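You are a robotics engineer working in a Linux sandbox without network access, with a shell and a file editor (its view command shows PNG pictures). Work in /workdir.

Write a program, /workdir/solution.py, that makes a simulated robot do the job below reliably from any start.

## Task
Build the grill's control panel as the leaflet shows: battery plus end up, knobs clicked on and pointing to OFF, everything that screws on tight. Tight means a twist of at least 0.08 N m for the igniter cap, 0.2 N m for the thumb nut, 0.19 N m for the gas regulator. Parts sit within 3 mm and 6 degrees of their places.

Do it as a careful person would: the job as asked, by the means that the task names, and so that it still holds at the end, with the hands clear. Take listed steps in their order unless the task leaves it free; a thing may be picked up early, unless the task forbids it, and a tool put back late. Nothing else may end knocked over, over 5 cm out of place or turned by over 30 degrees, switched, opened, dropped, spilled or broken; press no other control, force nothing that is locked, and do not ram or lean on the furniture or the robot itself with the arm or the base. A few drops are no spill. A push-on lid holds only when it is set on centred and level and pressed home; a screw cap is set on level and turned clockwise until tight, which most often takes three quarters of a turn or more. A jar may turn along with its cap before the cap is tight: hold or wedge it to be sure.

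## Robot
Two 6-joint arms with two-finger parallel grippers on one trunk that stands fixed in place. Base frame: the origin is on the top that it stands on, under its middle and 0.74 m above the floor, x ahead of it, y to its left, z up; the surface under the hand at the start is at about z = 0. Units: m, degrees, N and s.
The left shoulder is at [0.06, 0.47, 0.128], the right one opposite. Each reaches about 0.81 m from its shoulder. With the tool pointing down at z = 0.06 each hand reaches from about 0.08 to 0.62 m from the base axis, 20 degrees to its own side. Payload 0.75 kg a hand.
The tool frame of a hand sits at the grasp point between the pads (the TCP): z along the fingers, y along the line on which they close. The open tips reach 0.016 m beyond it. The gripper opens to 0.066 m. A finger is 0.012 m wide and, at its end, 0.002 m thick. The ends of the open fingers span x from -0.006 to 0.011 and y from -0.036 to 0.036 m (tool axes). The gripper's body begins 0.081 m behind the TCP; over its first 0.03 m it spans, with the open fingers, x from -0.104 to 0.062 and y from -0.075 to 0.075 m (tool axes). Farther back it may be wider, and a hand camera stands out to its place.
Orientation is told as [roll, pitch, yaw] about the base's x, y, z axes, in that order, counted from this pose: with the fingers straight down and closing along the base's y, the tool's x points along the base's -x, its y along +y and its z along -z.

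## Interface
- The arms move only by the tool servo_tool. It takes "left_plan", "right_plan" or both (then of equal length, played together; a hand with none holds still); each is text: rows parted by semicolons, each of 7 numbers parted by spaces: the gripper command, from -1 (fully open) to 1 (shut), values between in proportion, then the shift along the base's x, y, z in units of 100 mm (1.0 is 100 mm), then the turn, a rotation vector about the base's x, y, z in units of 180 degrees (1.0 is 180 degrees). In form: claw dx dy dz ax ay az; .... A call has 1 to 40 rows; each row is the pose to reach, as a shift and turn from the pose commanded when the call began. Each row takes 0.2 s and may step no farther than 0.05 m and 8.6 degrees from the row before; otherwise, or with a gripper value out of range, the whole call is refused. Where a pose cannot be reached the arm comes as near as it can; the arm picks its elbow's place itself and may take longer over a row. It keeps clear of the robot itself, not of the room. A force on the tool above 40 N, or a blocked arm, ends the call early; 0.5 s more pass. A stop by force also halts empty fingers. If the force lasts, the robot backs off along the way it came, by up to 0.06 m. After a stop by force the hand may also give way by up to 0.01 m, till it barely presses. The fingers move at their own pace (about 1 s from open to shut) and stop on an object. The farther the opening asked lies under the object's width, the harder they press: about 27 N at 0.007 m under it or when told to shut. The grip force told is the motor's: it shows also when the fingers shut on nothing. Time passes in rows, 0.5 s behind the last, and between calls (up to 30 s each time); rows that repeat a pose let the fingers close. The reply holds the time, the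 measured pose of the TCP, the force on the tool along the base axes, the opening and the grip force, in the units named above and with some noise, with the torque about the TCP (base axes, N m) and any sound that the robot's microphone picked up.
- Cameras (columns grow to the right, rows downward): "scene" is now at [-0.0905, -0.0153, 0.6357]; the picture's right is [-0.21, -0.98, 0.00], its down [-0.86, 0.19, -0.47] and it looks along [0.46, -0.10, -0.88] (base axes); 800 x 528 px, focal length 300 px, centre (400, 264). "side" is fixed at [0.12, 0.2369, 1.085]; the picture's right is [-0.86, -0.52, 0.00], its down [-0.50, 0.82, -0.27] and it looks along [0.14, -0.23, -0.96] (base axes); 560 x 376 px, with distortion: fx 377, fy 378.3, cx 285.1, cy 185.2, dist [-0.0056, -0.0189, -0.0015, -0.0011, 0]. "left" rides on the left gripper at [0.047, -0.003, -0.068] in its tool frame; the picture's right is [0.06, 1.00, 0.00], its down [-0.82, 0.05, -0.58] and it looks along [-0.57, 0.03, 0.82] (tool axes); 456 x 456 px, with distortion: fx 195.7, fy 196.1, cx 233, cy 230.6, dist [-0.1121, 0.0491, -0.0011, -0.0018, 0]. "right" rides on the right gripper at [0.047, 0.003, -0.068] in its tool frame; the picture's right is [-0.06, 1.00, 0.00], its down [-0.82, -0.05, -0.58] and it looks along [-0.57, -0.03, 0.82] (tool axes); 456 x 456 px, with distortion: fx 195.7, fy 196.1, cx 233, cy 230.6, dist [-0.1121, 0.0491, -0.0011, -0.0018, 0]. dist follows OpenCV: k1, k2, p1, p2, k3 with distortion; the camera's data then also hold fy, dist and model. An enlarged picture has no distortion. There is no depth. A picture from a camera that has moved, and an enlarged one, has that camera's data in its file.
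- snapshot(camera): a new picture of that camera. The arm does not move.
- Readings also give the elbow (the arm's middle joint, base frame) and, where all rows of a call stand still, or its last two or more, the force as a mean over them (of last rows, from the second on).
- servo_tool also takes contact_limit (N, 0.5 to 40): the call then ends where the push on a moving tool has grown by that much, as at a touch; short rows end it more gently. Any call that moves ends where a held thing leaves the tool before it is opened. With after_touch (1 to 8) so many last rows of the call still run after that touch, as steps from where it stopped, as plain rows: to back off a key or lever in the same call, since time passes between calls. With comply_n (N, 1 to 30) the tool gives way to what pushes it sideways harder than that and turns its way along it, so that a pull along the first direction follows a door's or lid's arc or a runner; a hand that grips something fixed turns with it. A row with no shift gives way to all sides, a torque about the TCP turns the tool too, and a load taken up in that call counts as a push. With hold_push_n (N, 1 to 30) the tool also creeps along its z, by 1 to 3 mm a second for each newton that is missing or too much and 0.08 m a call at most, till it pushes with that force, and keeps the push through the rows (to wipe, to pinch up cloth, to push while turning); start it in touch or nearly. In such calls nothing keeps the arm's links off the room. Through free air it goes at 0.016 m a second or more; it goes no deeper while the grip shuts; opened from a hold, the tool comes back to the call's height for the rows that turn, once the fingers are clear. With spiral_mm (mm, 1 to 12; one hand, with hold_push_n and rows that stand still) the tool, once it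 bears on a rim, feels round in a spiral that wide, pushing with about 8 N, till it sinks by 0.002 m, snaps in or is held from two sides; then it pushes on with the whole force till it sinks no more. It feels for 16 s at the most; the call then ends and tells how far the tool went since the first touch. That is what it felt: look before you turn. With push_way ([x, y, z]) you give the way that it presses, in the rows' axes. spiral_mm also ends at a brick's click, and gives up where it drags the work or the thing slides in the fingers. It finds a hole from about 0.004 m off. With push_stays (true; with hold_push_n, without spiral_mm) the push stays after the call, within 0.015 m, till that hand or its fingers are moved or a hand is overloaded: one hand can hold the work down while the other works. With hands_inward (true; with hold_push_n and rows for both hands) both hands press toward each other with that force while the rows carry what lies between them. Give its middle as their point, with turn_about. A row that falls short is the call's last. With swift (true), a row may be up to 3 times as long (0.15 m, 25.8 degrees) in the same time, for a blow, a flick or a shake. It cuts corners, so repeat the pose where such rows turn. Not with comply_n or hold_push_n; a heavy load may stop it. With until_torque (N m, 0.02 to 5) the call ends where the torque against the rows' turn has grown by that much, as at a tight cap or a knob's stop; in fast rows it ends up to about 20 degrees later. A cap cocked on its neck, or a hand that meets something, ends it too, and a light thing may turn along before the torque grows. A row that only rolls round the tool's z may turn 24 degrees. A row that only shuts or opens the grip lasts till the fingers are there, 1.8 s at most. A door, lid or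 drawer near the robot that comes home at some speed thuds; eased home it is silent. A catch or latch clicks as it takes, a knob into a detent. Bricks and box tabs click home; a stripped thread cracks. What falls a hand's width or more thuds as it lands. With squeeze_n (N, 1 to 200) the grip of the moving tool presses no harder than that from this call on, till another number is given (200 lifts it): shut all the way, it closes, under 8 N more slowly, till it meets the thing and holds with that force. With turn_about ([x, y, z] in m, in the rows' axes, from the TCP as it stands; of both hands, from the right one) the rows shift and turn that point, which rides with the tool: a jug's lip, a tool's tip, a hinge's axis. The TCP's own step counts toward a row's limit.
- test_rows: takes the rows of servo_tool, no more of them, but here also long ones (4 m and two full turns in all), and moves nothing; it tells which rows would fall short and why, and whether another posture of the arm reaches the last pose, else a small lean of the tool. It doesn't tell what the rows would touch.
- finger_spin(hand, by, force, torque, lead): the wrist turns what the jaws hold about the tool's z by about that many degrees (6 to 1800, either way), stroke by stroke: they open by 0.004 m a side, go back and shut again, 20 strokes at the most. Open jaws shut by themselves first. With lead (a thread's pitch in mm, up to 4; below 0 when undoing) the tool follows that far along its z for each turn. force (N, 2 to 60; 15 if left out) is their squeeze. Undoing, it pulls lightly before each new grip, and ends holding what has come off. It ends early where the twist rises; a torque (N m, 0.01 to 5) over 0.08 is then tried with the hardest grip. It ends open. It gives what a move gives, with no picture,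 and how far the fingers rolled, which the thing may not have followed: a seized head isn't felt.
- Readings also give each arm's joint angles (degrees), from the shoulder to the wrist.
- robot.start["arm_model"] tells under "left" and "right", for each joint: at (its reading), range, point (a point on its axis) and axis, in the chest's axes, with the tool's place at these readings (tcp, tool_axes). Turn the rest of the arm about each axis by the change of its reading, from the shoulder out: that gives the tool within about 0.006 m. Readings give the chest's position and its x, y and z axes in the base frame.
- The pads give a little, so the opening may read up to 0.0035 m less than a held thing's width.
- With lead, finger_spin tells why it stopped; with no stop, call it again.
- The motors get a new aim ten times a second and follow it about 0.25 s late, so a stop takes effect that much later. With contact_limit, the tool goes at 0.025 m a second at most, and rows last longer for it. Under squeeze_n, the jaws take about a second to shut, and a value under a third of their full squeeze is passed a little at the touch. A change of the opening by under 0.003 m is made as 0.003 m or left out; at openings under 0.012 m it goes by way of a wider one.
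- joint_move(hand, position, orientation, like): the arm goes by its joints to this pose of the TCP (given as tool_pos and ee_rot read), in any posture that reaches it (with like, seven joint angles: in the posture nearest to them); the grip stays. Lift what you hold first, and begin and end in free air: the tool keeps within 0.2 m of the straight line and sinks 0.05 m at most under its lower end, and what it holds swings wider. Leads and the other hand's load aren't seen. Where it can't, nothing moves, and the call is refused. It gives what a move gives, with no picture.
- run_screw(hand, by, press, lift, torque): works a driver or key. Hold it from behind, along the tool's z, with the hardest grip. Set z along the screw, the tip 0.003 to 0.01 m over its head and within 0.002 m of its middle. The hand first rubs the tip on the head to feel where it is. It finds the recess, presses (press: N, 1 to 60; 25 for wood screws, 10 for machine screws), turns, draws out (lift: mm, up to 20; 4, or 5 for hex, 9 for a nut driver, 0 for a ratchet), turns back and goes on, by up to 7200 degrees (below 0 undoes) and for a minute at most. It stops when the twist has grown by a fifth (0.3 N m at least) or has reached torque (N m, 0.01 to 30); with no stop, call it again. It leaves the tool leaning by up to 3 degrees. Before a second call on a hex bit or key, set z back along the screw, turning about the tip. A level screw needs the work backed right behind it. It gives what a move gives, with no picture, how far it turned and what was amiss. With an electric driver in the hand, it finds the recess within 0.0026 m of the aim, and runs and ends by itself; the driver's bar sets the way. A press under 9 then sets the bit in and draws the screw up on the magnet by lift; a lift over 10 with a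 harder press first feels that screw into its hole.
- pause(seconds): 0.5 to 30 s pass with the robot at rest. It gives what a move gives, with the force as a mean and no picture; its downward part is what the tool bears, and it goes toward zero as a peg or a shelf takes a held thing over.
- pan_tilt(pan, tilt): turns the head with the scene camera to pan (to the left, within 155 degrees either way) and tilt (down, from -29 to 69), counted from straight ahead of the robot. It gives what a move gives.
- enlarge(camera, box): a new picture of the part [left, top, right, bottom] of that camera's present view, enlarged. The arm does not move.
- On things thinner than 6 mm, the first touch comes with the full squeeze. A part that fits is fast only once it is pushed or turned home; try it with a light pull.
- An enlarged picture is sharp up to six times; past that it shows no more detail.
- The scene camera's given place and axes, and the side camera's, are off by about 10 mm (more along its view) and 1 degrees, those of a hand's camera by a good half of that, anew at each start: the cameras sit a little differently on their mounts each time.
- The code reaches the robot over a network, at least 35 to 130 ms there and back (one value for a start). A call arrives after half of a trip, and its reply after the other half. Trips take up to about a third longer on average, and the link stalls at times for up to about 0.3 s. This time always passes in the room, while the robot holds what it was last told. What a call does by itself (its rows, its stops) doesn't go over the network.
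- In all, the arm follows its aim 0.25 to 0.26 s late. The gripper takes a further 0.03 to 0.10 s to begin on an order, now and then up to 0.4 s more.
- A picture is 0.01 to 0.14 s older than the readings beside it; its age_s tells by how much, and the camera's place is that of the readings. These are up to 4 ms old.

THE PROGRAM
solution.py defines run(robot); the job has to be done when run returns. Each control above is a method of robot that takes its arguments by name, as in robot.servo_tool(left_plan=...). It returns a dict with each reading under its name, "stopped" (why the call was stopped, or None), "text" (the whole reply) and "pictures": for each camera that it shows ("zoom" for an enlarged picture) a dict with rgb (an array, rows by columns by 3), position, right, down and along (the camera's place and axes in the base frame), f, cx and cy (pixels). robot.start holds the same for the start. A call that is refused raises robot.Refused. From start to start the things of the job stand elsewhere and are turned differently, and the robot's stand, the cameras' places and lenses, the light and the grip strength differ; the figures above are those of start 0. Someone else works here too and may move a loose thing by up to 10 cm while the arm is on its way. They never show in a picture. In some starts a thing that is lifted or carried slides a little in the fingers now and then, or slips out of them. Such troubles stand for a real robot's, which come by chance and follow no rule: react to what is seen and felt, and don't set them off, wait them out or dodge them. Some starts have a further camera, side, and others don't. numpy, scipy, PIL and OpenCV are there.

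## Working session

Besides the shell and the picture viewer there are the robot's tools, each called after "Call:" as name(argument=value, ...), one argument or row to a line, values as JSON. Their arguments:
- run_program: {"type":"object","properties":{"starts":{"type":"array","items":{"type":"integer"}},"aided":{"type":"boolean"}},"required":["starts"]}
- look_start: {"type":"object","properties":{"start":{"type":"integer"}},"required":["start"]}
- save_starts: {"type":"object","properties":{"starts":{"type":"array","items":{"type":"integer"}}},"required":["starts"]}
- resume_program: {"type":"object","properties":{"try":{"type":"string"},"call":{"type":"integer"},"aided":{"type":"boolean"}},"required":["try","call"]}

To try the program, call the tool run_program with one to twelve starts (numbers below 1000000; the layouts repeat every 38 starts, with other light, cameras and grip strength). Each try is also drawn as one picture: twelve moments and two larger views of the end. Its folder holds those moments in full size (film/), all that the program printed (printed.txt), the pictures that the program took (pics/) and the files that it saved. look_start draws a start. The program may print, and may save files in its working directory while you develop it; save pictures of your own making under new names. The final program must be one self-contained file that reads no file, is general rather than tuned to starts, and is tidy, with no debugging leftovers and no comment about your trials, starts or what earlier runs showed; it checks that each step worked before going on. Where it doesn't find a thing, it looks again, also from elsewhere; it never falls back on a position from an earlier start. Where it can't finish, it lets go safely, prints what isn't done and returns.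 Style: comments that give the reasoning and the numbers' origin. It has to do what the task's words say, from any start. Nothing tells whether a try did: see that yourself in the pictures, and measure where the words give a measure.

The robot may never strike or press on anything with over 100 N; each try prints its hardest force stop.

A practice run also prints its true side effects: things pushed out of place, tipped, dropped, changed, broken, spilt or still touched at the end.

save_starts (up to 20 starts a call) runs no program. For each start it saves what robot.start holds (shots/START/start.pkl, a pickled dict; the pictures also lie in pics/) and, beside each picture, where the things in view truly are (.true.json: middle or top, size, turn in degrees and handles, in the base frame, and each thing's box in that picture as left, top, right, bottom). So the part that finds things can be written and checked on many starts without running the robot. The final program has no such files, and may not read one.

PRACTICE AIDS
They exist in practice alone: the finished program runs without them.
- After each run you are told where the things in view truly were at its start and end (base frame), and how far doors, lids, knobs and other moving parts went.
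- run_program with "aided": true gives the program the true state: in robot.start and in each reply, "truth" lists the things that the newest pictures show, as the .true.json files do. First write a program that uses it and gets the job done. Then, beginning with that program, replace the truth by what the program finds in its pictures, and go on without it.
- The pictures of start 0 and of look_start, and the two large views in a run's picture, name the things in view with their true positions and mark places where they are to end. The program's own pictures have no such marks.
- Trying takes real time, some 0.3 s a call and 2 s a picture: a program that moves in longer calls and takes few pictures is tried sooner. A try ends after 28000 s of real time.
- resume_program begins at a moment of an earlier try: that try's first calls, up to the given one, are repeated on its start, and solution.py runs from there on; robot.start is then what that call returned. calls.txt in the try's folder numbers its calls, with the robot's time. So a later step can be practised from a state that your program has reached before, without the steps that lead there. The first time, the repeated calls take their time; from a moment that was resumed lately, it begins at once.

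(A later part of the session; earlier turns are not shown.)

```bash
cd /workdir && cat src/p7_job.py
```

```text
# ---------------------------------------------------------------------------------------------
# Handling the parts
# ---------------------------------------------------------------------------------------------

LOOK_HEIGHT = 102.0         # a part's foot passes over the finished work at this height
SLEEVE = 6.0                # how deep a bezel reaches into the panel's hole
# Where to try a part that catches: the seats leave it about 1 mm to each side, and sights err by as much.
CROSS = 1.3 * np.array([(0, 0), (1, 0), (-1, 0), (0, 1), (0, -1)])
SQUARE = 1.5 * np.array([(0, 0), (1, 1), (-1, -1), (1, -1), (-1, 1)])


class Job:
    def __init__(self, robot):
        self.robot = robot
        self.bench = Bench(robot)
        self.planner = Planner(self.bench)
        self.survey = Survey(self.bench)
        self.arm = self.grip = self.thing = None        # the hand at work, its grip and its part
        self.taken = None                               # the pose that the part was taken from
        self.hold = self.gripped = None                 # the part's pose in the tool's frame: now, and at first
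        self.seat = None                                # the seat that it is brought to
        self.tries = self.strokes = 0                   # how often it has been fastened, and how far screwed on
        self.doubts = []                                # what was mounted but could not be made right

    def travel(self, arm, goal):
        load = None if self.hold is None else Shape().add(self.thing.kind.shape, self.hold)
        # A way that ends a few millimetres short of its course is simply taken up again from there.
        if not arm.follow(self.planner.route(arm, arm.tool, goal, load, but=self.thing)):
            if arm.reply["stopped"]:
                raise Setback(f"the {arm.side} arm stopped: {arm.reply['stopped']}")
            arm.run(self.planner.route(arm, arm.tool, goal, load, but=self.thing))

    def park(self, but=None):
        for arm in sorted(self.bench.arms, key=lambda each: each is not self.arm):
            if arm is not but and length(gap(arm.tool, arm.rest)) > 30:
                self.travel(arm, arm.rest)

    # Looking

    def sight(self, reach):
        """Finds the part anew with the hand's camera, within reach of where it was.
        False if it turns out to lie another way than was thought."""
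        thing, kind, arm = self.thing, self.thing.kind, self.arm
        view = arm.look(carry(thing.T, kind.shape.bounds(reach)), border=0.03)
        others = self.survey.others(but=thing)
        near = locate(kind.shape, [thing.T], view, reach, (8, 8, 2, 0.7, 0.7, 6), others)
        rivals = []
        if kind.steady and not kind.period:
            # A disc on its head looks much like one on its foot.
            flipped = thing.T @ pose(Z * kind.height, X * 180)
            rivals.append(locate(kind.shape, [flipped], view, reach, (8, 8, 2, 0.7, 0.7, 6), others))
        wood = self.survey.wood(view)
        doubtful = not thing.sure and (near.support < 0.7 or tilt_of(near.T) > 4)
        if kind.waist and (doubtful or near.support < 0.55):
            rivals.append(recognise(kind, thing.middle, view, 20, wood, others, thing.raised))
        rivals = [each for each in rivals if kind.misfit(near.T, each.T) > 4 or each.support > near.support + 0.1]
        found = max([near, *rivals], key=lambda each: merit(view, kind.shape, each, wood, others))
        if found.support < 0.55:
            self.bench.loose.remove(thing)
            raise Setback(f"the {kind.name} is not where it was")
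        thing.T, thing.sure = found.T, True
        return found is near

    def sight_held(self, knocked=False):
        """Finds how the part sits in the fingers; False if it does not show there.
        All of this is reckoned in the tool's frame."""
        arm, kind = self.arm, self.thing.kind
        view = arm.look(carry(arm.tool @ self.hold, kind.shape.bounds(8)), border=0.03)
        view.camera, fingers = arm.mount, [(fingers_shape(round(arm.width)), pose(), 1.5)]
        # A picture tells little along its line of sight, so the pose that it was gripped at weighs in.
        found = fit(kind.shape, self.hold, [view], (0.7, 0.3, 0.7, 0.5, 0.5, 0.7), fingers, (8, 5, 3, 2), self.gripped)
        if found.support < 0.9:
            # Between flat pads it can slide along them, pivot about the line on which they close, and roll.
            guesses = [pose(Z * (PAD[2] + slide), Y * pivot) @ pose(Z * -PAD[2]) @ spun(self.hold, roll)
                       for slide in range(-4, 13, 4) for pivot in range(-48, 49, 6)
                       for roll in ((-7, 0, 7) if kind.period and kind.waist else (0,))]
            slid = locate(kind.shape, guesses, view, 12, (4, 0.5, 4, 0.7, 8, 3), fingers, tries=5)
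            # A pivot can hide faint edges and so seem to fit; unless the part was knocked, it has to be clear.
            better = slid.support - found.support > 0.07 + kind.misfit(self.hold, slid.T) / (500 if knocked else 120)
            if better and slid.support > 0.5 and abs(slid.T[1, 3] - self.hold[1, 3]) < 2.5:
                found, self.gripped = slid, slid.T
        if found.support >= 0.5:
            self.hold = found.T
        return found.support >= 0.5

    def check_hold(self, knocked=False):
        """Makes sure that the part still sits in the fingers about as it was meant to."""
        if not self.sight_held(knocked):
            raise Setback(f"the {self.thing.kind.name} does not show in the fingers")
        if self.thing.kind.misfit(self.hold, inv(self.grip.G)) > 12:
            raise Setback(f"the {self.thing.kind.name} has turned in the fingers")

    def sight_work(self, seat):
        """The manifold's pose as the hand's camera sees it around a seat."""
        arm, reach, expected = self.arm, max(70, self.thing.kind.radius + 20), self.bench.manifold
        view = arm.look(carry(expected @ seat, corners((-reach, reach), (-45, 45), (-20, 30))), border=0.03)
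        found = locate(self.bench.work, [expected], view, 10, (4, 4, 3, 0.4, 0.4, 0.7), self.in_the_way())
        if found.support < 0.45:
            raise Setback("the manifold is not where it was")
        return found.T

    def in_the_way(self):
        held = self.thing.T if self.hold is None else self.arm.tool @ self.hold
        return [self.arm.fingers(), (self.thing.kind.shape, held, 2)]

    def sight_seat(self, seat):
        """The pose that the part is to come to."""
        kind, mounted = self.thing.kind, self.bench.mounted
        work = self.sight_work(seat)
        if kind.onto is None:
            return work @ seat
        # The part that it goes on has about a millimetre of play in its own seat.
        host = min((each for each in mounted if each.kind is kind.onto), key=lambda each: length(gap(each.T, seat)[:2]))
        if host.kind is PANEL:
            return work @ host.T @ inv(PANEL.seats[0]) @ seat
        view = self.arm.look(carry(work @ host.T, host.kind.shape.bounds(8)), border=0.03)
        others = [(each.kind.shape, work @ each.T, 0.5) for each in mounted if each is not host]
        found = fit(host.kind.shape, work @ host.T, [view], (1, 1, 0.3, 0.3, 0.3, 0.3), self.in_the_way() + others)
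        top = carry(found.T, Z * host.kind.height)
        return shifted(work @ seat, (top - carry(work @ seat, Z * (top - (work @ seat)[:3, 3])[2])) * (1, 1, 0))

    def inspect(self, seat):
        """Looks at a part that has been let go on the work; returns its pose in the manifold's frame."""
        arm, thing, shape = self.arm, self.thing, self.thing.kind.shape
        work = self.sight_work(seat)
        view = arm.look(carry(work @ seat, shape.bounds(15)), border=0.03)
        others = [arm.fingers(), (self.bench.work, work, 0.5)]
        # On the seat's axis its height shows well; a part that hangs askew fits only when let lean.
        fits = [fit(shape, shifted(work @ seat, Z * up), [view], (0.7, 0.7, 2, lean, lean, 4), others)
                for up, lean in [(0, 0.5), (5, 0.5), (10, 0.5), (4, 5), (10, 5)]]
        if max(each.support for each in fits) < 0.7:
            leaning = [work @ seat @ pose(Z * 8, euler("Z", yaw) @ X * 14) for yaw in range(0, 360, 60)]
            fits.append(locate(shape, leaning, view, 8, (3, 3, 3, 6, 6, 4), others, tries=6))
        found = max(fits, key=lambda each: each.support + 0.06 * (each is fits[0]))
        if found.support < 0.5:
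            thing.sure = False
            raise Setback(f"the {thing.kind.name} does not show in its seat")
        thing.T = found.T
        return inv(work) @ found.T

    def seek(self, kind):
        """Looks over the table with the hands' cameras: first around the place where such a part was lost,
        or else behind the arms' bases, where the head does not see."""
        lost = self.thing is not None and self.thing.kind is kind
        likely = [self.thing.T[:3, 3]] if lost else [arm.shoulder * (1, 1.4, 0) + X * 150 for arm in self.bench.arms]
        lookouts = [(arm, hand_pose(arm.shoulder * (1, 1, 0) + euler("Z", waist) @ (reach, 0, 150), waist))
                    for arm in self.bench.arms for waist in np.linspace(arm.low[0] + 4, arm.high[0] - 4, 5)
                    for reach in (220, 380, 530)]
        self.thing = None
        for arm, T in sorted(lookouts, key=lambda each: min(length(each[1][:3, 3] - at) for at in likely)):
            T = arm.within_reach(T)
            if clearance(self.planner.cloud(), T, [hand_shape(round(OPEN))]) < 25 or not arm.can_take(T):
                continue
            self.park(but=arm)
            self.arm = arm
            self.travel(arm, T)
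            views = [arm.look(carry(T, corners((-100, 90), span, [150])), border=0) for span in ((-190, 10), (-10, 190))]
            self.survey.comb(arm.look, views, np.mean([self.survey.wood(view) for view in views], axis=0))
            if any(thing.kind is kind for thing in self.bench.loose):
                return
        raise Setback(f"no {kind.name} is to be seen")

    # Taking and setting down

    def pick(self, thing, plan):
        """Takes a part up; False if a close look calls for another plan."""
        self.arm, self.grip, self.thing = plan.grip.arm, plan.grip, thing
        arm, grip, kind, thing.T = self.arm, self.grip, thing.kind, plan.start
        arm.grip(grip.opening)
        self.travel(arm, shifted(thing.T @ grip.G, Z * (grip.clear + 8)))
        if not self.sight(20) or length(gap(plan.start, thing.T) * (1, 1, 0, 1, 1, 1)) > 15:
            return False
        arm.go(shifted(thing.T @ grip.G, Z * grip.clear), within=2)
        arm.go(shifted(thing.T @ grip.G, Z * 5), stride=15)
        if not self.sight(6):
            return False
        arm.go(thing.T @ grip.G, within=1)
        arm.grip(0)
        # The fingers bring its axis midway between them.
        self.taken, hold = thing.T, inv(arm.tool) @ thing.T
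        along = Z * (carry(inv(hold), PAD)[2])
        turn = pose(turn=swing(hold[:3, 2], hold[:3, 2] * (1, 0, 1)))[:3, :3] @ hold[:3, :3]
        self.hold = self.gripped = pose(carry(hold, along) * (1, 0, 1) - turn @ along, turn)
        if abs(arm.width - grip.width) > 5:
            self.release()
            raise Setback(f"the fingers did not close on the {kind.name} as expected")
        arm.go(shifted(arm.tool, Z * 10), stride=10)
        if not self.sight_held():
            arm.go(thing.T @ grip.G, stride=5, pressing=True)
            self.release()
            raise Setback(f"the {kind.name} does not show in the fingers")
        # Above its foot plate the arm's base stands out farther than it looks, to about 110 mm.
        outward = (thing.middle - arm.shoulder) * (1, 1, 0)
        short = 122 + min(kind.radius, 30) - length(outward)
        if short > 0:
            arm.go(shifted(arm.tool, unit(outward) * short + Z * 3), stride=10)
        return True

    def release(self):
        """Opens the fingers and lifts them off the part."""
        arm, grip = self.arm, self.grip
        arm.relax()
        self.thing.T, self.hold = arm.tool @ self.hold, None
        arm.grip(min(grip.width + 10, OPEN))
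        arm.go(arm.within_reach(shifted(arm.tool, Z * grip.clear)), stride=15)

    def set_down(self, T):
        arm, thing, kind = self.arm, self.thing, self.thing.kind
        self.travel(arm, shifted(T @ self.grip.G, Z * 25))
        self.sight_held()
        # If it has turned in the fingers, the hand makes up for that where it has the room.
        tool = T @ inv(self.hold)
        if over_table(tool, OPEN) < 1 or arm.leeway(tool) < 2:
            tool = T @ self.grip.G
            tool = shifted(tool, -Z * min(carry(tool @ self.hold, kind.skin)[:, 2].min(), carry(tool, TIPS)[:, 2].min()))
        arm.go(shifted(tool, Z * 5))
        arm.go(shifted(tool, Z * -2.5), stride=4, pressing=True)
        self.release()
        if 4 < tilt_of(thing.T) < kind.steady + 8:
            thing.T = pose(thing.middle * (1, 1, 0), pose(turn=swing(thing.T[:3, 2], Z))[:3, :3] @ thing.T[:3, :3])
        thing.sure = False
        self.sight(15)

    # Mounting

    def align(self, seat):
        """Looks at the seat and brings the part over it; returns the seat's pose."""
        arm, kind = self.arm, self.thing.kind
        over = shifted(self.bench.manifold @ seat, Z * (LOOK_HEIGHT - seat[2, 3])) @ inv(self.hold)
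        # The part would hide its seat, so the look is taken with the part held aside.
        if kind is PANEL:
            aside = 60 * over[:3, 1] * np.sign(over[:3, 1] @ (arm.shoulder - over[:3, 3]))
        else:
            aside = -(kind.radius + 10) * unit(over[:3, 0] * (1, 1, 0))
        self.travel(arm, arm.within_reach(shifted(over, aside)))
        self.check_hold()
        place = self.sight_seat(seat)
        top, near = (self.tool_over(place, max(height, kind.mouth + 18)) for height in (LOOK_HEIGHT - seat[2, 3], 0))
        arm.run(np.vstack([arm.line(arm.tool, top), arm.line(top, near)]), stride=20)
        return place

    def tool_over(self, place, height):
        return self.arm.within_reach(shifted(place, Z * height) @ inv(self.hold))

    def height_over(self, place):
        return (self.arm.tool @ self.hold - place)[2, 3]

    def hover(self, place, ledge):
        """Comes down to 3 mm over a ledge, again and again until the part is well centred there."""
        arm, kind, too_high = self.arm, self.thing.kind, 0
        for attempt in range(6):
            arm.settle(self.tool_over(place, ledge + 3))
            miss = gap(shifted(place, Z * (ledge + 3)), arm.tool @ self.hold)
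            too_high += miss[2] > 4
            if too_high == 2:
                raise Setback(f"something is in the way of the {kind.name}")
            aside = length(miss[:2]) + abs(np.radians(miss[5])) * kind.radius * bool(kind.period)
            if aside < 0.6 + 0.15 * attempt and abs(miss[2]) < 2.5:
                break

    def lower(self, place, floor):
        """Lowers the part to a height over its seat, or until it bears on something before that."""
        # The arm gives about 1 mm to each newton, so steps of 9 mm press gently.
        for height in np.maximum(np.arange(self.height_over(place) - 12, floor - 16, -9), floor - 4):
            self.arm.go(self.tool_over(place, height), stride=4, pressing=True)
            if self.height_over(place) > height + 6:
                break

    def sink(self, place, ledge, floor, slack, asides):
        """Lowers the part past a ledge to its floor; where it catches, it is lifted and tried a little aside.
        Heights are read to about a millimetre, so the slack grows with each try that ends near the floor."""
        for attempt, aside in enumerate(asides):
            self.arm.settle(self.tool_over(place, ledge + 10))
            self.check_hold(knocked=attempt > 0)
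            self.hover(place @ pose((*aside, 0)), ledge)
            self.lower(place @ pose((*aside, 0)), floor)
            if self.height_over(place) < floor + slack:
                return True
            slack += 0.3 * (self.height_over(place) < floor + slack + 1.5)
            self.arm.relax()
        return False

    def insert(self, seat):
        """Sets the part into or onto its seat; returns the seat's pose."""
        arm, kind = self.arm, self.thing.kind
        for asides in (CROSS, SQUARE, 2 * CROSS):
            place = self.align(seat)
            if self.sink(place, kind.mouth, SLEEVE + 12 if kind is BEZEL else kind.rest, kind.slack, asides):
                if kind is BEZEL:
                    # Its sleeve is in the hole once the fingertips, which reach below its disc, are on the panel.
                    tips = max(SLEEVE - carry(inv(self.hold), TIPS)[:, 2].min(), 0.5)
                    self.sink(place, SLEEVE, tips, 1.8, CROSS)
                return place
            arm.go(self.tool_over(place, kind.mouth + 10), stride=6)
        raise Setback(f"the {kind.name} does not go into its seat")

    def regrip(self, place, roll):
        """Lets go of a part on its thread, rolls the hand and takes hold again with the roll axis on the thread's."""
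        arm = self.arm
        arm.relax()
        arm.grip(self.grip.width + 9)
        arm.roll(roll)
        turn = pose(turn=swing(arm.tool[:3, 2], -place[:3, 2]))[:3, :3] @ arm.tool[:3, :3]
        arm.go(pose(place[:3, 3] + Z * (self.grip.G[2, 3] + 1), turn), within=1)
        arm.grip(0)
        if abs(arm.width - self.grip.width) > 5:
            raise Setback(f"the {self.thing.kind.name} has come off its thread")

    def tighten(self, place, roll):
        """Turns on in small steps, from a fresh grip; returns the highest twist that was felt."""
        arm, twists = self.arm, [0.0]
        self.regrip(place, roll)
        while len(twists) < 8 and max(twists) < self.thing.kind.torque + 0.11:
            arm.roll(arm.read[5] + arm.lag[5] + 3, turn=2)
            twists.append(arm.reply[arm.side + "_torque"][2])
        return twists

    def screw(self, place):
        """Screws the part down stroke by stroke; True if it came tight. The reading of the twist holds
        up to 0.07 N m of the wrist's friction, so that much more is asked for, and more than once."""
        arm, kind = self.arm, self.thing.kind
        if length(carry(self.hold, Z * 10)[:2]) > 3 or angle_between(self.hold[:3, 2], -Z) > 2.5:
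            self.regrip(place, -168)
        for _ in range(12):
            self.strokes += 1
            if not arm.roll(168, turn=12, until_torque=0.08):
                twists = []
                for roll in (0, 20, -25, 35, -10):
                    twists.append(max(self.tighten(place, roll)))
                    if sum(twist > kind.torque + 0.1 for twist in twists) == 2:
                        break
                if max(twists) > kind.torque + 0.07:
                    return True
            self.regrip(place, -168)
        return False

    def unscrew(self, place):
        """Takes a part off its thread again, by as many strokes as it went on."""
        for _ in range(self.strokes):
            self.regrip(place, 168)
            self.arm.roll(-168, turn=12)
        self.hold = self.gripped = inv(self.arm.tool) @ shifted(place, Z * self.thing.kind.rest)
        self.strokes = 0

    def press_home(self):
        """Presses a knob on, harder each time; True once it has clicked."""
        for force in (12, 18, 24, 30):
            self.arm.push(force)
            if self.arm.clicked:
                return True
        return False

    def fasten(self, place):
        """Makes the part fast if it is of such a kind, lets go and looks whether it sits as it should."""
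        thing, kind, seat = self.thing, self.thing.kind, self.seat
        self.tries += bool(kind.torque or kind.clicks)
        try:
            fast = self.screw(place) if kind.torque else self.press_home() if kind.clicks else True
        finally:
            self.release()
        found = self.inspect(seat)
        seated = length(gap(seat, found)[:2]) < 2.5 and gap(seat, found)[2] < 4 and kind.misfit(seat, found) < 5
        if not (seated and fast):
            trouble = f"the {kind.name} " + ("is not fast" if seated else "does not sit in its place")
            if self.tries < 3:
                raise Setback(trouble)
            self.doubts.append(trouble)
        if seated:
            # Its height and lean are the seat's; only within its play is the picture a better guide.
            play = np.array([1.2, 1.2, 0, 0, 0, np.degrees(1.2 / kind.radius)])
            found = moved(seat, np.clip(gap(seat, found), -play, play))
        self.bench.loose.remove(thing)
        self.bench.mounted.append(Thing(kind, found))
        self.bench.work = Shape().add(self.bench.work, pose()).add(kind.shape, found)
        self.thing, self.tries, self.strokes = None, 0, 0

    def refasten(self):
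        """Takes hold again of a part that is on its thread or stem. To lift it would be to lift the work."""
        arm, grip, kind, seat = self.arm, self.grip, self.thing.kind, self.seat
        arm.grip(grip.opening)
        self.travel(arm, arm.within_reach(shifted(self.bench.manifold @ seat @ grip.G, Z * (grip.clear + kind.rest))))
        tries, self.tries = self.tries, 0
        off = gap(seat, self.inspect(seat))
        if length(off[:2]) > 4 or off[2] > kind.mouth - 2:
            raise Setback(f"the {kind.name} has come off")
        self.tries, place = tries, shifted(self.thing.T, -Z * off[2])
        arm.go(self.thing.T @ grip.G, within=1)
        arm.grip(0)
        self.hold = self.gripped = inv(arm.tool) @ self.thing.T
        if kind.torque and off[2] >= 4:
            # It may have gone on askew.
            self.unscrew(place)
            place = self.insert(seat)
        self.fasten(place)

    # The whole job

    def fill(self, kind, seat):
        """Brings a part of a kind to a seat, in as many moves as that takes."""
        if self.tries:
            return self.refasten()
        for _ in range(20):
            if not any(thing.kind is kind for thing in self.bench.loose):
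                self.seek(kind)
            plans = {thing: self.planner.plan(thing, seat) for thing in self.bench.loose if thing.kind is kind}
            # One that lies on the work comes first, since it may be in the seat's way.
            thing = min(plans, key=lambda each: plans[each].cost - 1000 * each.raised)
            plan = plans[thing]
            if plan.grip is None:
                raise Setback(f"no hand can take the {kind.name}")
            self.park(but=plan.grip.arm)
            if all(plan.grip.arm.can_take(T @ plan.grip.G) for T in (plan.start, plan.end)) and self.pick(thing, plan):
                if plan.final:
                    self.seat, self.arm.clicked = inv(self.bench.manifold) @ plan.end, False
                    return self.fasten(self.insert(self.seat))
                self.set_down(plan.end)
        raise Setback(f"the {kind.name} cannot be brought to its seat")

    def prepare(self):
        self.bench.calibrate()
        self.bench.spot_leaflet()
        self.survey.run()

    def clear_hands(self):
        """Sets down what is held, on a free place, and takes both arms aside."""
        if self.hold is not None and self.arm.width < 2:
            self.bench.loose.remove(self.thing)
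            self.hold, self.tries = None, 0
        if self.hold is not None:
            self.tries = 0
            _, there = self.planner.berth(self.thing.kind, self.grip, self.taken, self.planner.cloud(but=self.thing))
            self.set_down(self.taken if there is None else there)
        self.park()

    def let_go(self):
        """The last resort: lowers what is still held until it touches something, and opens the hand."""
        if self.hold is not None:
            arm = self.arm
            drop = lowest_point(arm.tool @ self.hold, [self.thing.kind.shape])
            arm.follow(arm.line(arm.tool, shifted(arm.tool, -Z * drop)), stride=5, contact_limit=8)
            self.release()

    def recover(self):
        self.clear_hands()
        self.bench.check_manifold()
        self.survey.run()

    def build(self):
        """Goes through the leaflet's steps. Whatever goes wrong, it takes stock anew and tries the step again."""
        setbacks = collections.Counter()
        troubled = False
        while len(self.bench.mounted) < len(STEPS):
            done = len(self.bench.mounted)
            try:
                if self.bench.leaflet is None:
                    self.prepare()
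                elif troubled:
                    self.recover()
                troubled = False
                self.fill(*STEPS[done])
            except Exception:
                setbacks[done] += 1
                troubled = True
                if setbacks[done] > 7:
                    raise


def run(robot):
    job = Job(robot)
    for step in (job.build, job.clear_hands, job.let_go):
        try:
            step()
        except Exception as reason:
            print(f"Given up, because {reason}.")
    for doubt in job.doubts:
        print(f"Not right: {doubt}.")
    left = [kind.name for kind, _ in STEPS[len(job.bench.mounted):]]
    print(f"Not done: {', '.join(left)}." if left else "All parts are mounted.")
```

```bash
cd /workdir && cat src/p2_things.py src/p4_bench.py
```

```text
# ---------------------------------------------------------------------------------------------
# The things of the job. Sizes were measured by fitting these shapes to enlarged pictures. Each
# has its origin under its middle; the manifold's x runs to the igniter's end, its y away from the pipe.
# ---------------------------------------------------------------------------------------------

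STEMS, POCKET, STUDS, INLET = (-57, 5, 67), 133, (-110, 180), -173      # places along the manifold


def manifold_shape():
    shape = Shape(2).box((-200, 200), (-34, 34), (12, 20), "steel", 0.5)
    for span in ((-180, -150), (155, 185)):
        shape.box(span, (-55, 55), (0, 12), "black", 2)
    shape.box((-186, -160), (-27, 13), (20, 40), "black", 2)
    shape.turned([(5.8, 40), (5.8, 53), (5, 54), (0, 54)], "brass", at=(INLET, 0, 0))
    shape.turned([(5.5, -160), (5.5, 82.5), (0, 82.5)], "black", at=(0, -20.5, 25.5), axis=X)
    for x in STUDS:
        shape.box((x - 10, x + 10), (-18, 18), (20, 56), "steel", 0.7)
        shape.turned([(2.9, 56), (2.9, 70), (1.9, 71), (0, 71)], "steel", at=(x, 0, 0))

    def wall(x, inward, half, span, top, paint):
        section = [(0, 20), (3.2, 20), (3.2, top), (2.4, top), (0, top - 2.2)]
        shape.solid([(x, 0, z) - inward * (half + out) + np.cross(Z, inward) * end
                     for out, z in section for end in span], paint)

    for x, (long, wide, top, paint) in [(x, (12.8, 11.9, 33, "black")) for x in STEMS] + [
            (POCKET, (16.7, 13.7, 30.8, "steel"))]:
        for inward in (X, -X):
            wall(x, inward, long, (-wide - 3.2, wide + 3.2), top, paint)
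        wall(x, Y, wide, (-long, long), top, paint)
        for span in [(-long, -5.5), (5.5, long)] if paint == "black" else [(-long, long)]:
            wall(x, -Y, wide, span, top, paint)
    return shape


def valve_shape():
    shape = Shape(1).box((-11.79, 11.79), (-10.98, 10.98), (0, 25.42), "brass", 3 / 4)
    shape.solid([(7.04 * np.sin(a), 7.04 * np.cos(a), z) for a in np.radians(np.arange(0, 360, 60))
                 for z in (25.42, 29.82)], "brass")
    shape.turned([(3.46, 29.82), (3.46, 60.49), (2.17, 62), (0, 62)], "brass")
    return shape.turned([(4.39, 10.98), (4.39, 21.46), (1.96, 25.15), (0, 25.15)], "brass", at=(0, 0, 7.37), axis=Y)


def igniter_shape():
    shape = Shape(1).box((-16, 16), (-12.97, 12.97), (0, 9.45), "blue", 3 / 4)
    for side in (-1, 1):
        shape.box((side * 9.17, side * 16), (-12.97, 12.97), (0, 26.28), "blue", 3 / 4)
    return shape.turned([(10.53, 9.45), (10.53, 52.29), (8.84, 52.29), (7.90, 50.56)], "blue")


def panel_shape():
    shape = Shape(2)
    holes = [(-145, 3.5), (-92, 11.5), (-30, 11.5), (32, 11.5), (98, 11.5), (145, 3.5)]
    for x, radius in holes:
        around = np.linspace(0, 2 * np.pi, int(3 * radius))
        shape.line(np.c_[x + radius * np.cos(around), radius * np.sin(around), 14 + 0 * around], Z)
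    ends = [-162] + [x + side * radius for x, radius in holes for side in (-1, 1)] + [162]
    for span in zip(ends[::2], ends[1::2]):
        shape.block(corners(span, (-13, 13), (11, 14)))
    for side in (-1, 1):
        shape.block(corners((-162, 162), (side * 13, side * 29), (11, 14)))
        shape.block(corners((-162, 162), (side * 27, side * 29), (0, 14)))
        shape.line([(-162, side * 28.4, 14), (162, side * 28.4, 14)], Z)
        shape.line([(-162, side * 29, 0), (162, side * 29, 0)], side * Y)
        shape.line([(side * 162, -29, 14), (side * 162, 29, 14)], Z)
        shape.stripe((-150, 150), (side * 16, side * 16), 14, "red", edges=False)
    shape.line([(-128, -23.9, 14), (128, -23.9, 14)], Z)
    return shape.stripe((-125, 125), (-27.5, -24), 14, "white", edges=False)


def nut_shape():
    profile = [(3.46, 0.56), (3.41, 0), (6.69, 0), (6.69, 4.59), (12.36, 4.59), (12.36, 14.71), (4.15, 14.71), (3.45, 13.97)]
    return Shape(1).turned(profile, "steel")


def bezel_shape():
    profile = [(5.30, 5.01), (5.30, 2.41), (7.44, 0), (9.98, 0), (11.11, 1.39), (11.11, 5.84), (21.27, 5.84), (21.27, 13.91),
               (5.94, 13.91), (5.35, 12.69)]
    return Shape(1).turned(profile, "steel")


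def knob_shape():
    shape = Shape(1).turned([(3.54, 1.01), (4.86, 0), (17.03, 0), (17.03, 7.84), (0, 7.84)], "black")
    shape.box((-7.09, 7.09), (-16.71, 16.71), (5, 26.40), "black", 2.73)
    return shape.stripe((-1.73, 1.73), (1.97, 15.76), 26.40, "white")


def battery_shape():
    return Shape(1).turned([(0, 0), (7.01, 0), (7.01, 33.49), (7.01, 48.36), (2.39, 48.36), (2.39, 50), (0, 50)],
                           ["green"] * 2 + ["white"] * 4)


def cap_shape():
    return Shape(1).turned([(10.03, 1.47), (10.62, 0), (14.20, 0), (14.20, 24.84), (8.86, 24.84), (8.86, 29), (0, 29)],
                           ["black"] * 4 + ["red"] * 2)


def regulator_shape():
    return Shape(1).turned([(6.48, 1.50), (7.18, 0), (11.98, 0), (11.98, 14.76), (23.08, 21.01), (23.08, 33.91), (12.49, 41.08),
                            (12.49, 52.88), (9.28, 52.88), (8.59, 51.38)],
                           ["brass"] * 3 + ["steel"] * 3 + ["brass"] * 3)


def stand_shape():
    shape = Shape(1).box((-20.01, 20.01), (-20.02, 20.02), (0, 4.01), "wood")
    return shape.turned([(11.01, 4.01), (11.01, 20.01), (8.01, 20.01), (7.51, 18.01)], "wood")


def leaflet_shape():
    """The leaflet leans back by 30 degrees; its origin is the middle of its foot."""
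    sheet = Shape(5).box((-210, 210), (0, 300), (-3, 0), "paper")
    for x in np.linspace(-201, 201, 5):
        sheet.line([(x, 9, 0), (x, 270, 0)], Z)
    for y in np.linspace(9, 270, 4):
        sheet.line([(-201, y, 0), (201, y, 0)], Z)
    return Shape().add(sheet, pose(turn=X * 60))


def robot_shape():
    """The head's post, which leans back, and the arms' bases."""
    shape = Shape(5).turned([(56, 0), (56, 12), (45, 12), (45, 45), (0, 45)], "black")
    shape.turned([(26, 0), (26, 300)], "black", axis=(-0.3, 0, 1))
    for y in (-470, 470):
        shape.turned([(108, 0), (108, 10), (72, 10), (72, 85), (50, 85), (50, 170), (0, 170)], "black", at=(60, y, 0))
        shape.box((-140, 0), (y - 60, y + 60), (0, 70), "black")
    return shape


@functools.lru_cache(maxsize=None)
def hand_shape(width):
    """The room that the hand takes up, in the tool's frame: fingers, rail, camera, bracket and wrist."""
    shape = Shape()
    rings = [((-2, 8), (0, 2), 16), ((-10, 14), (0, 12), -6), ((-25, 24), (6, 27), -50), ((-25, 24), (6, 28), -81)]
    rings = [corners(xs, ys, [z]) + Y * width / 2 for xs, ys, z in rings]
    for side in (-1, 1):
        shape.block(np.vstack(rings[:2]) * (1, side, 1))
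        shape.block(np.vstack(rings[1:]) * (1, side, 1))
    for spans in [((-38, 38), (-75, 75), (-81, -111)), ((45, 70), (-14, 14), (-55, -111)),
                  ((-104, 0), (-26, 26), (-83, -135)), ((-40, 40), (-40, 40), (-111, -235))]:
        shape.block(corners(*spans))
    return shape


@functools.lru_cache(maxsize=None)
def fingers_shape(width):
    """The edges of both fingers that the hand's camera sees, in the tool's frame, and what they hide."""
    shape = Shape(0.6)
    rim = np.array([(13.71, 13.95, -11.82), (8.03, 1.65, 16.23), (8.03, 0.05, 16.23), (-1.70, -0.07, 15.91),
                    (-25.59, 6.62, -49.48)])
    window = np.array([(4.83, 3.55, -17.74), (1.86, 1.82, -1.20), (-15.68, 6.72, -49.56)])
    root = np.array([(24, 6.7, -50), (24, 26, -50), (-24, 26, -50), (-1.7, 1.65, 16)])
    for side in (-1, 1):
        placed = [(points + Y * width / 2) * (1, side, 1) for points in (rim, window, root)]
        shape.line(placed[0], unit(X - Z)).line(placed[1], unit(X - Z))
        shape.block(np.vstack(placed))
    return shape


MANIFOLD, LEAFLET, ROBOT = manifold_shape(), leaflet_shape(), robot_shape()


class Kind:
    """A kind of part, and how it is handled.
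    period: the turn after which it looks the same (0 if it is round)
    seats: its places on the manifold, as (x, height of its foot)
    grips: (turn of the hand, width, height of the fingertips over its foot, and a cost if second best)
    waist: (width, height) of a round piece by which it can be taken however it lies
    steady: the lean from which it still settles on its foot, about half of the one that topples it
    mouth, rest: how far over its seat it first meets the work, and how far it stands before it is fastened
    slack: read at less than this over its rest, it is in; about half the height at which it can hang
    onto: the part that it goes on, if any
    torque: what is tight (N m), if it screws on; clicks: whether it is pressed on until it clicks"""

    def __init__(self, name, shape, period, seats=(), grips=(), waist=None, steady=0, mouth=0, rest=0, slack=6.0,
                 onto=None, torque=0.0, clicks=False):
        self.name, self.shape, self.period, self.grips = name, shape, period, grips
        self.seats = [pose((x, 0, z)) for x, z in seats]
        self.waist, self.steady, self.mouth, self.rest, self.slack = waist, steady, mouth, rest, slack
        self.onto, self.torque, self.clicks = onto, torque, clicks
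        self.skin = np.vstack(shape.hulls + [shape.edges[:, :3], shape.faces[:, :3]])
        self.height = self.skin[:, 2].max()
        self.radius = np.linalg.norm(self.skin[:, :2], axis=1).max()
        self.turns = np.array([pose(turn=Z * yaw) for yaw in range(0, 360, period or 15)])

    def lying(self, R):
        """Its pose on the table when it is turned by R and has its middle over the origin."""
        return pose(np.r_[-R[:2, 2] * self.height / 2, -(self.skin @ R[2, :3]).min()], R[:3, :3])

    def misfit(self, A, B):
        """The angle between two poses of it, leaving out the turns after which it looks the same."""
        if not self.period:
            return angle_between(A[:3, 2], B[:3, 2])
        return min(length(gap(A @ turn, B)[3:]) for turn in self.turns)


ALL_ROUND = range(0, 360, 15)
VALVE = Kind("valve", valve_shape(), 360, [(x, 20) for x in STEMS],
             [(90, 23.5, 16), (270, 23.5, 16), (0, 21.5, 16), (180, 21.5, 16)] + [(a, 7, 36, 40) for a in ALL_ROUND],
             waist=(7, 41), steady=16, mouth=13, slack=4.5)
IGNITER = Kind("igniter", igniter_shape(), 180, [(POCKET, 20)], [(a, 20.5, 32) for a in ALL_ROUND],
               waist=(20.5, 39), steady=16, mouth=11, slack=3.5)
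PANEL = Kind("panel", panel_shape(), 360, [(35, 45)], [(0, 58, 3), (180, 58, 3)], mouth=16.5, slack=3.5)
NUT = Kind("thumb nut", nut_shape(), 0, [(x, 59) for x in STUDS], [(0, 24.5, 4)],
           waist=(24.5, 9.5), steady=16, mouth=12, rest=5.5, slack=2.3, torque=0.2)
BEZEL = Kind("bezel", bezel_shape(), 0, [(x, 53) for x in STEMS], [(0, 42, 5.5)],
             waist=(42, 9.6), steady=22, mouth=30, rest=1, onto=PANEL)
KNOB = Kind("knob", knob_shape(), 360, [(x, 67.7) for x in STEMS],
            [(90, 14, 11), (270, 14, 11), (0, 33, 11), (180, 33, 11)] + [(a, 33.5, 2.5, 30) for a in ALL_ROUND],
            waist=(33.5, 6.5), steady=36, mouth=15, rest=1.5, slack=5, onto=VALVE, clicks=True)
BATTERY = Kind("battery", battery_shape(), 0, [(POCKET, 30)], [(0, 14, 43)], waist=(14, 30), mouth=42.5, slack=12, onto=IGNITER)
CAP = Kind("igniter cap", cap_shape(), 0, [(POCKET, 62)], [(0, 29, 12)],
           waist=(29, 14), steady=22, mouth=10.5, rest=3.7, slack=2.6, onto=IGNITER, torque=0.08)
REGULATOR = Kind("regulator", regulator_shape(), 0, [(INLET, 40)], [(0, 46, 22)],
                 waist=(46, 27.5), steady=10, mouth=14, rest=5, slack=4, torque=0.19)
STAND = Kind("stand", stand_shape(), 90)
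LEAFLET_ORDER = [VALVE, IGNITER, PANEL, NUT, BEZEL, KNOB, BATTERY, CAP, REGULATOR]
STEPS = [(kind, seat) for kind in LEAFLET_ORDER for seat in kind.seats]


class Thing:
    def __init__(self, kind, T):
        self.kind, self.T = kind, T
        self.sure = False       # whether a hand's camera has confirmed which way it lies

    @property
    def middle(self):
        return carry(self.T, Z * self.kind.height / 2)

    @property
    def raised(self):
        """Whether it lies on the work rather than on the table."""
        return carry(self.T, self.kind.skin)[:, 2].min() > 10


# ---------------------------------------------------------------------------------------------
# The bench: where the manifold is, and how far the arms and cameras are off
# ---------------------------------------------------------------------------------------------

# How far each joint may read off: these make up the 2 to 6 degrees that the tool is said to be off.
JOINT_SPREAD = np.array([1.0, 0.7, 0.8, 2.2, 1.5, 3.0])


class Bench:
    def __init__(self, robot):
        self.robot = robot
        self.arms = [Arm(robot, side) for side in ("left", "right")]
        self.head = Head(robot)
        self.random = np.random.default_rng(0)
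        self.manifold = self.leaflet = None
        self.loose = []                     # things on the table
        self.mounted = []                   # things on the manifold, with poses in its frame
        self.work = MANIFOLD                # the manifold with all that is on it

    def scenery(self, but=None):
        """Everything that stands about, as (shape, pose)."""
        return [(self.work, self.manifold), (LEAFLET, self.leaflet), (ROBOT, pose())] + [
            (thing.kind.shape, thing.T) for thing in self.loose if thing is not but]

    def spot_manifold(self):
        """Finds the manifold in a wide picture, however it is turned."""
        view = self.head.look(corners((150, 520), (-380, 420), [0]))
        guesses = [pose((330, y, 0), Z * yaw) for y in (-120, 20, 160) for yaw in range(0, 360, 3)]
        rough = locate(self.work, guesses, view, 130, (20, 20, 10, 1, 1, 5), tries=5)
        view = self.head.look(carry(rough.T, MANIFOLD.bounds(25)))
        found = locate(self.work, [spun(rough.T, yaw) for yaw in (-2, 0, 2)], view, 25, (20, 20, 10, 1, 1, 5))
        if found.support < 0.45:
            raise Setback("the manifold is not to be seen")
        # The camera's height is off, the table's is not: slide the manifold along the line of sight onto it.
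        self.manifold = pose(view.at_height(view.project(found.T[:3, 3]), 0), Z * yaw_of(found.T))
        return view, found.T

    def check_manifold(self):
        """Looks whether the manifold still stands where it stood, and follows it if not."""
        view = self.head.look(carry(self.manifold, self.work.bounds(40)))
        found = locate(self.work, [self.manifold], view, 6, (5, 5, 1, 0.2, 0.2, 1))
        if found.support < 0.5:
            self.spot_manifold()
        elif np.abs(gap(self.manifold, found.T)[[0, 1, 5]] * (1, 1, 3)).max() > 3:
            self.manifold = pose(found.T[:3, 3] * (1, 1, 0), Z * yaw_of(found.T))

    def spot_leaflet(self):
        """Finds the leaflet, which stands behind the manifold. Its grid of pictures also fits
        one column aside, though only in part, so many places are tried."""
        view = self.head.look(carry(self.manifold, corners((-340, 340), (150, 450), (0, 270))))
        for xs, ys, turn in ((120, (200, 240, 280), 12), (240, (160, 220, 280, 340), 30)):
            guesses = [self.manifold @ pose((x, y, 0), Z * yaw)
                       for x in range(-xs, xs + 1, 40) for y in ys for yaw in range(-turn, turn + 1, 2)]
            found = locate(LEAFLET, guesses, view, 40, (20, 20, 3, 1, 1, 4), tries=12)
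            if found.support > 0.7:
                break
        self.leaflet = found.T

    def viewpoints(self, arm):
        """Four poses well above the manifold that see much of it and differ in every joint."""
        along = carry(self.manifold, corners(np.linspace(-200, 200, 11), [0], [30]))
        chosen = []
        for wanted in [(0, 0, 190), (75, 20, 150), (-75, -10, 150), (0, -20, 140)]:
            roll, tilt, height = wanted
            options = []
            for x, y in itertools.product(range(-180, 181, 45), range(-120, 61, 30)):
                at = carry(self.manifold, (x, y, height))
                T = hand_pose(at, roll + yaw_of(self.manifold) + 90, tilt)
                if arm.leeway(T) > 8 and length((at - arm.shoulder)[:2]) > 260:
                    p = carry(inv(T @ arm.mount), along)
                    u, v = p[:, 0] / p[:, 2], p[:, 1] / p[:, 2]
                    seen = (p[:, 2] > 0) & (np.abs(u) < 0.9) & (v > -0.9) & ((v < -0.2) | (np.abs(u) < 0.3))
                    options.append(((seen / p[:, 2]).sum(), T))
            chosen += [max(options, key=lambda each: each[0])[1]] if options else []
        return chosen

    def calibrate(self):
        """Solves for both arms' joint errors and the manifold's place, from its pose in several pictures."""
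        for arm in self.arms:
            arm.run(arm.sweep(arm.tool, arm.rest))
            arm.find_camera()
        head_view, in_head_view = self.spot_manifold()
        spotted, sights = self.manifold, []
        spread = np.r_[JOINT_SPREAD, JOINT_SPREAD, 15, 15, 1.5]
        state, covariance = np.zeros(15), np.diag(spread ** 2)

        def manifold_at(x):
            return moved(spotted, np.r_[x[12:14], 0, 0, 0, x[14]])

        def camera_at(x, k, read):
            return self.arms[k].place(read + x[6 * k:6 * k + 6]) @ self.arms[k].mount

        def misses(x):
            # A sight is good to about 1 mm and a third of a degree.
            return np.concatenate([x / spread] + [
                gap(manifold_at(x) @ near, camera_at(x, k, read) @ seen @ near) * np.repeat((1, 3), 3)
                for k, read, seen, near in sights])

        for k, arm in enumerate(self.arms):
            count = len(sights)
            for T in self.viewpoints(arm):
                arm.run(arm.sweep(arm.tool, T))
                view = arm.look(carry(self.manifold, MANIFOLD.bounds(10)))
                guesses = [view.camera @ inv(camera_at(x, k, arm.read)) @ manifold_at(x)
                           for x in self.random.multivariate_normal(state, covariance, 40)]
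                found = locate(MANIFOLD, guesses, view, 30, (15, 15, 15, 5, 5, 5), [arm.fingers()], tries=4)
                if found.support < 0.55:
                    continue
                near = pose((np.clip(carry(inv(found.T), view.camera[:3, 3])[0], -150, 150), 0, 30))
                sights.append((k, arm.read, inv(view.camera) @ found.T, near))
                solved = least_squares(misses, state, loss="soft_l1", f_scale=2)
                state, covariance = solved.x, np.linalg.inv(solved.jac.T @ solved.jac)
                self.manifold = manifold_at(state)
                self.arms[0].error, self.arms[1].error = state[:6], state[6:12]
            arm.run(arm.sweep(arm.tool, arm.rest))
            if len(sights) < count + 2:
                raise Setback(f"the {arm.side} camera does not show the manifold clearly")
        self.head.find_camera(head_view, MANIFOLD, self.manifold, in_head_view)
```

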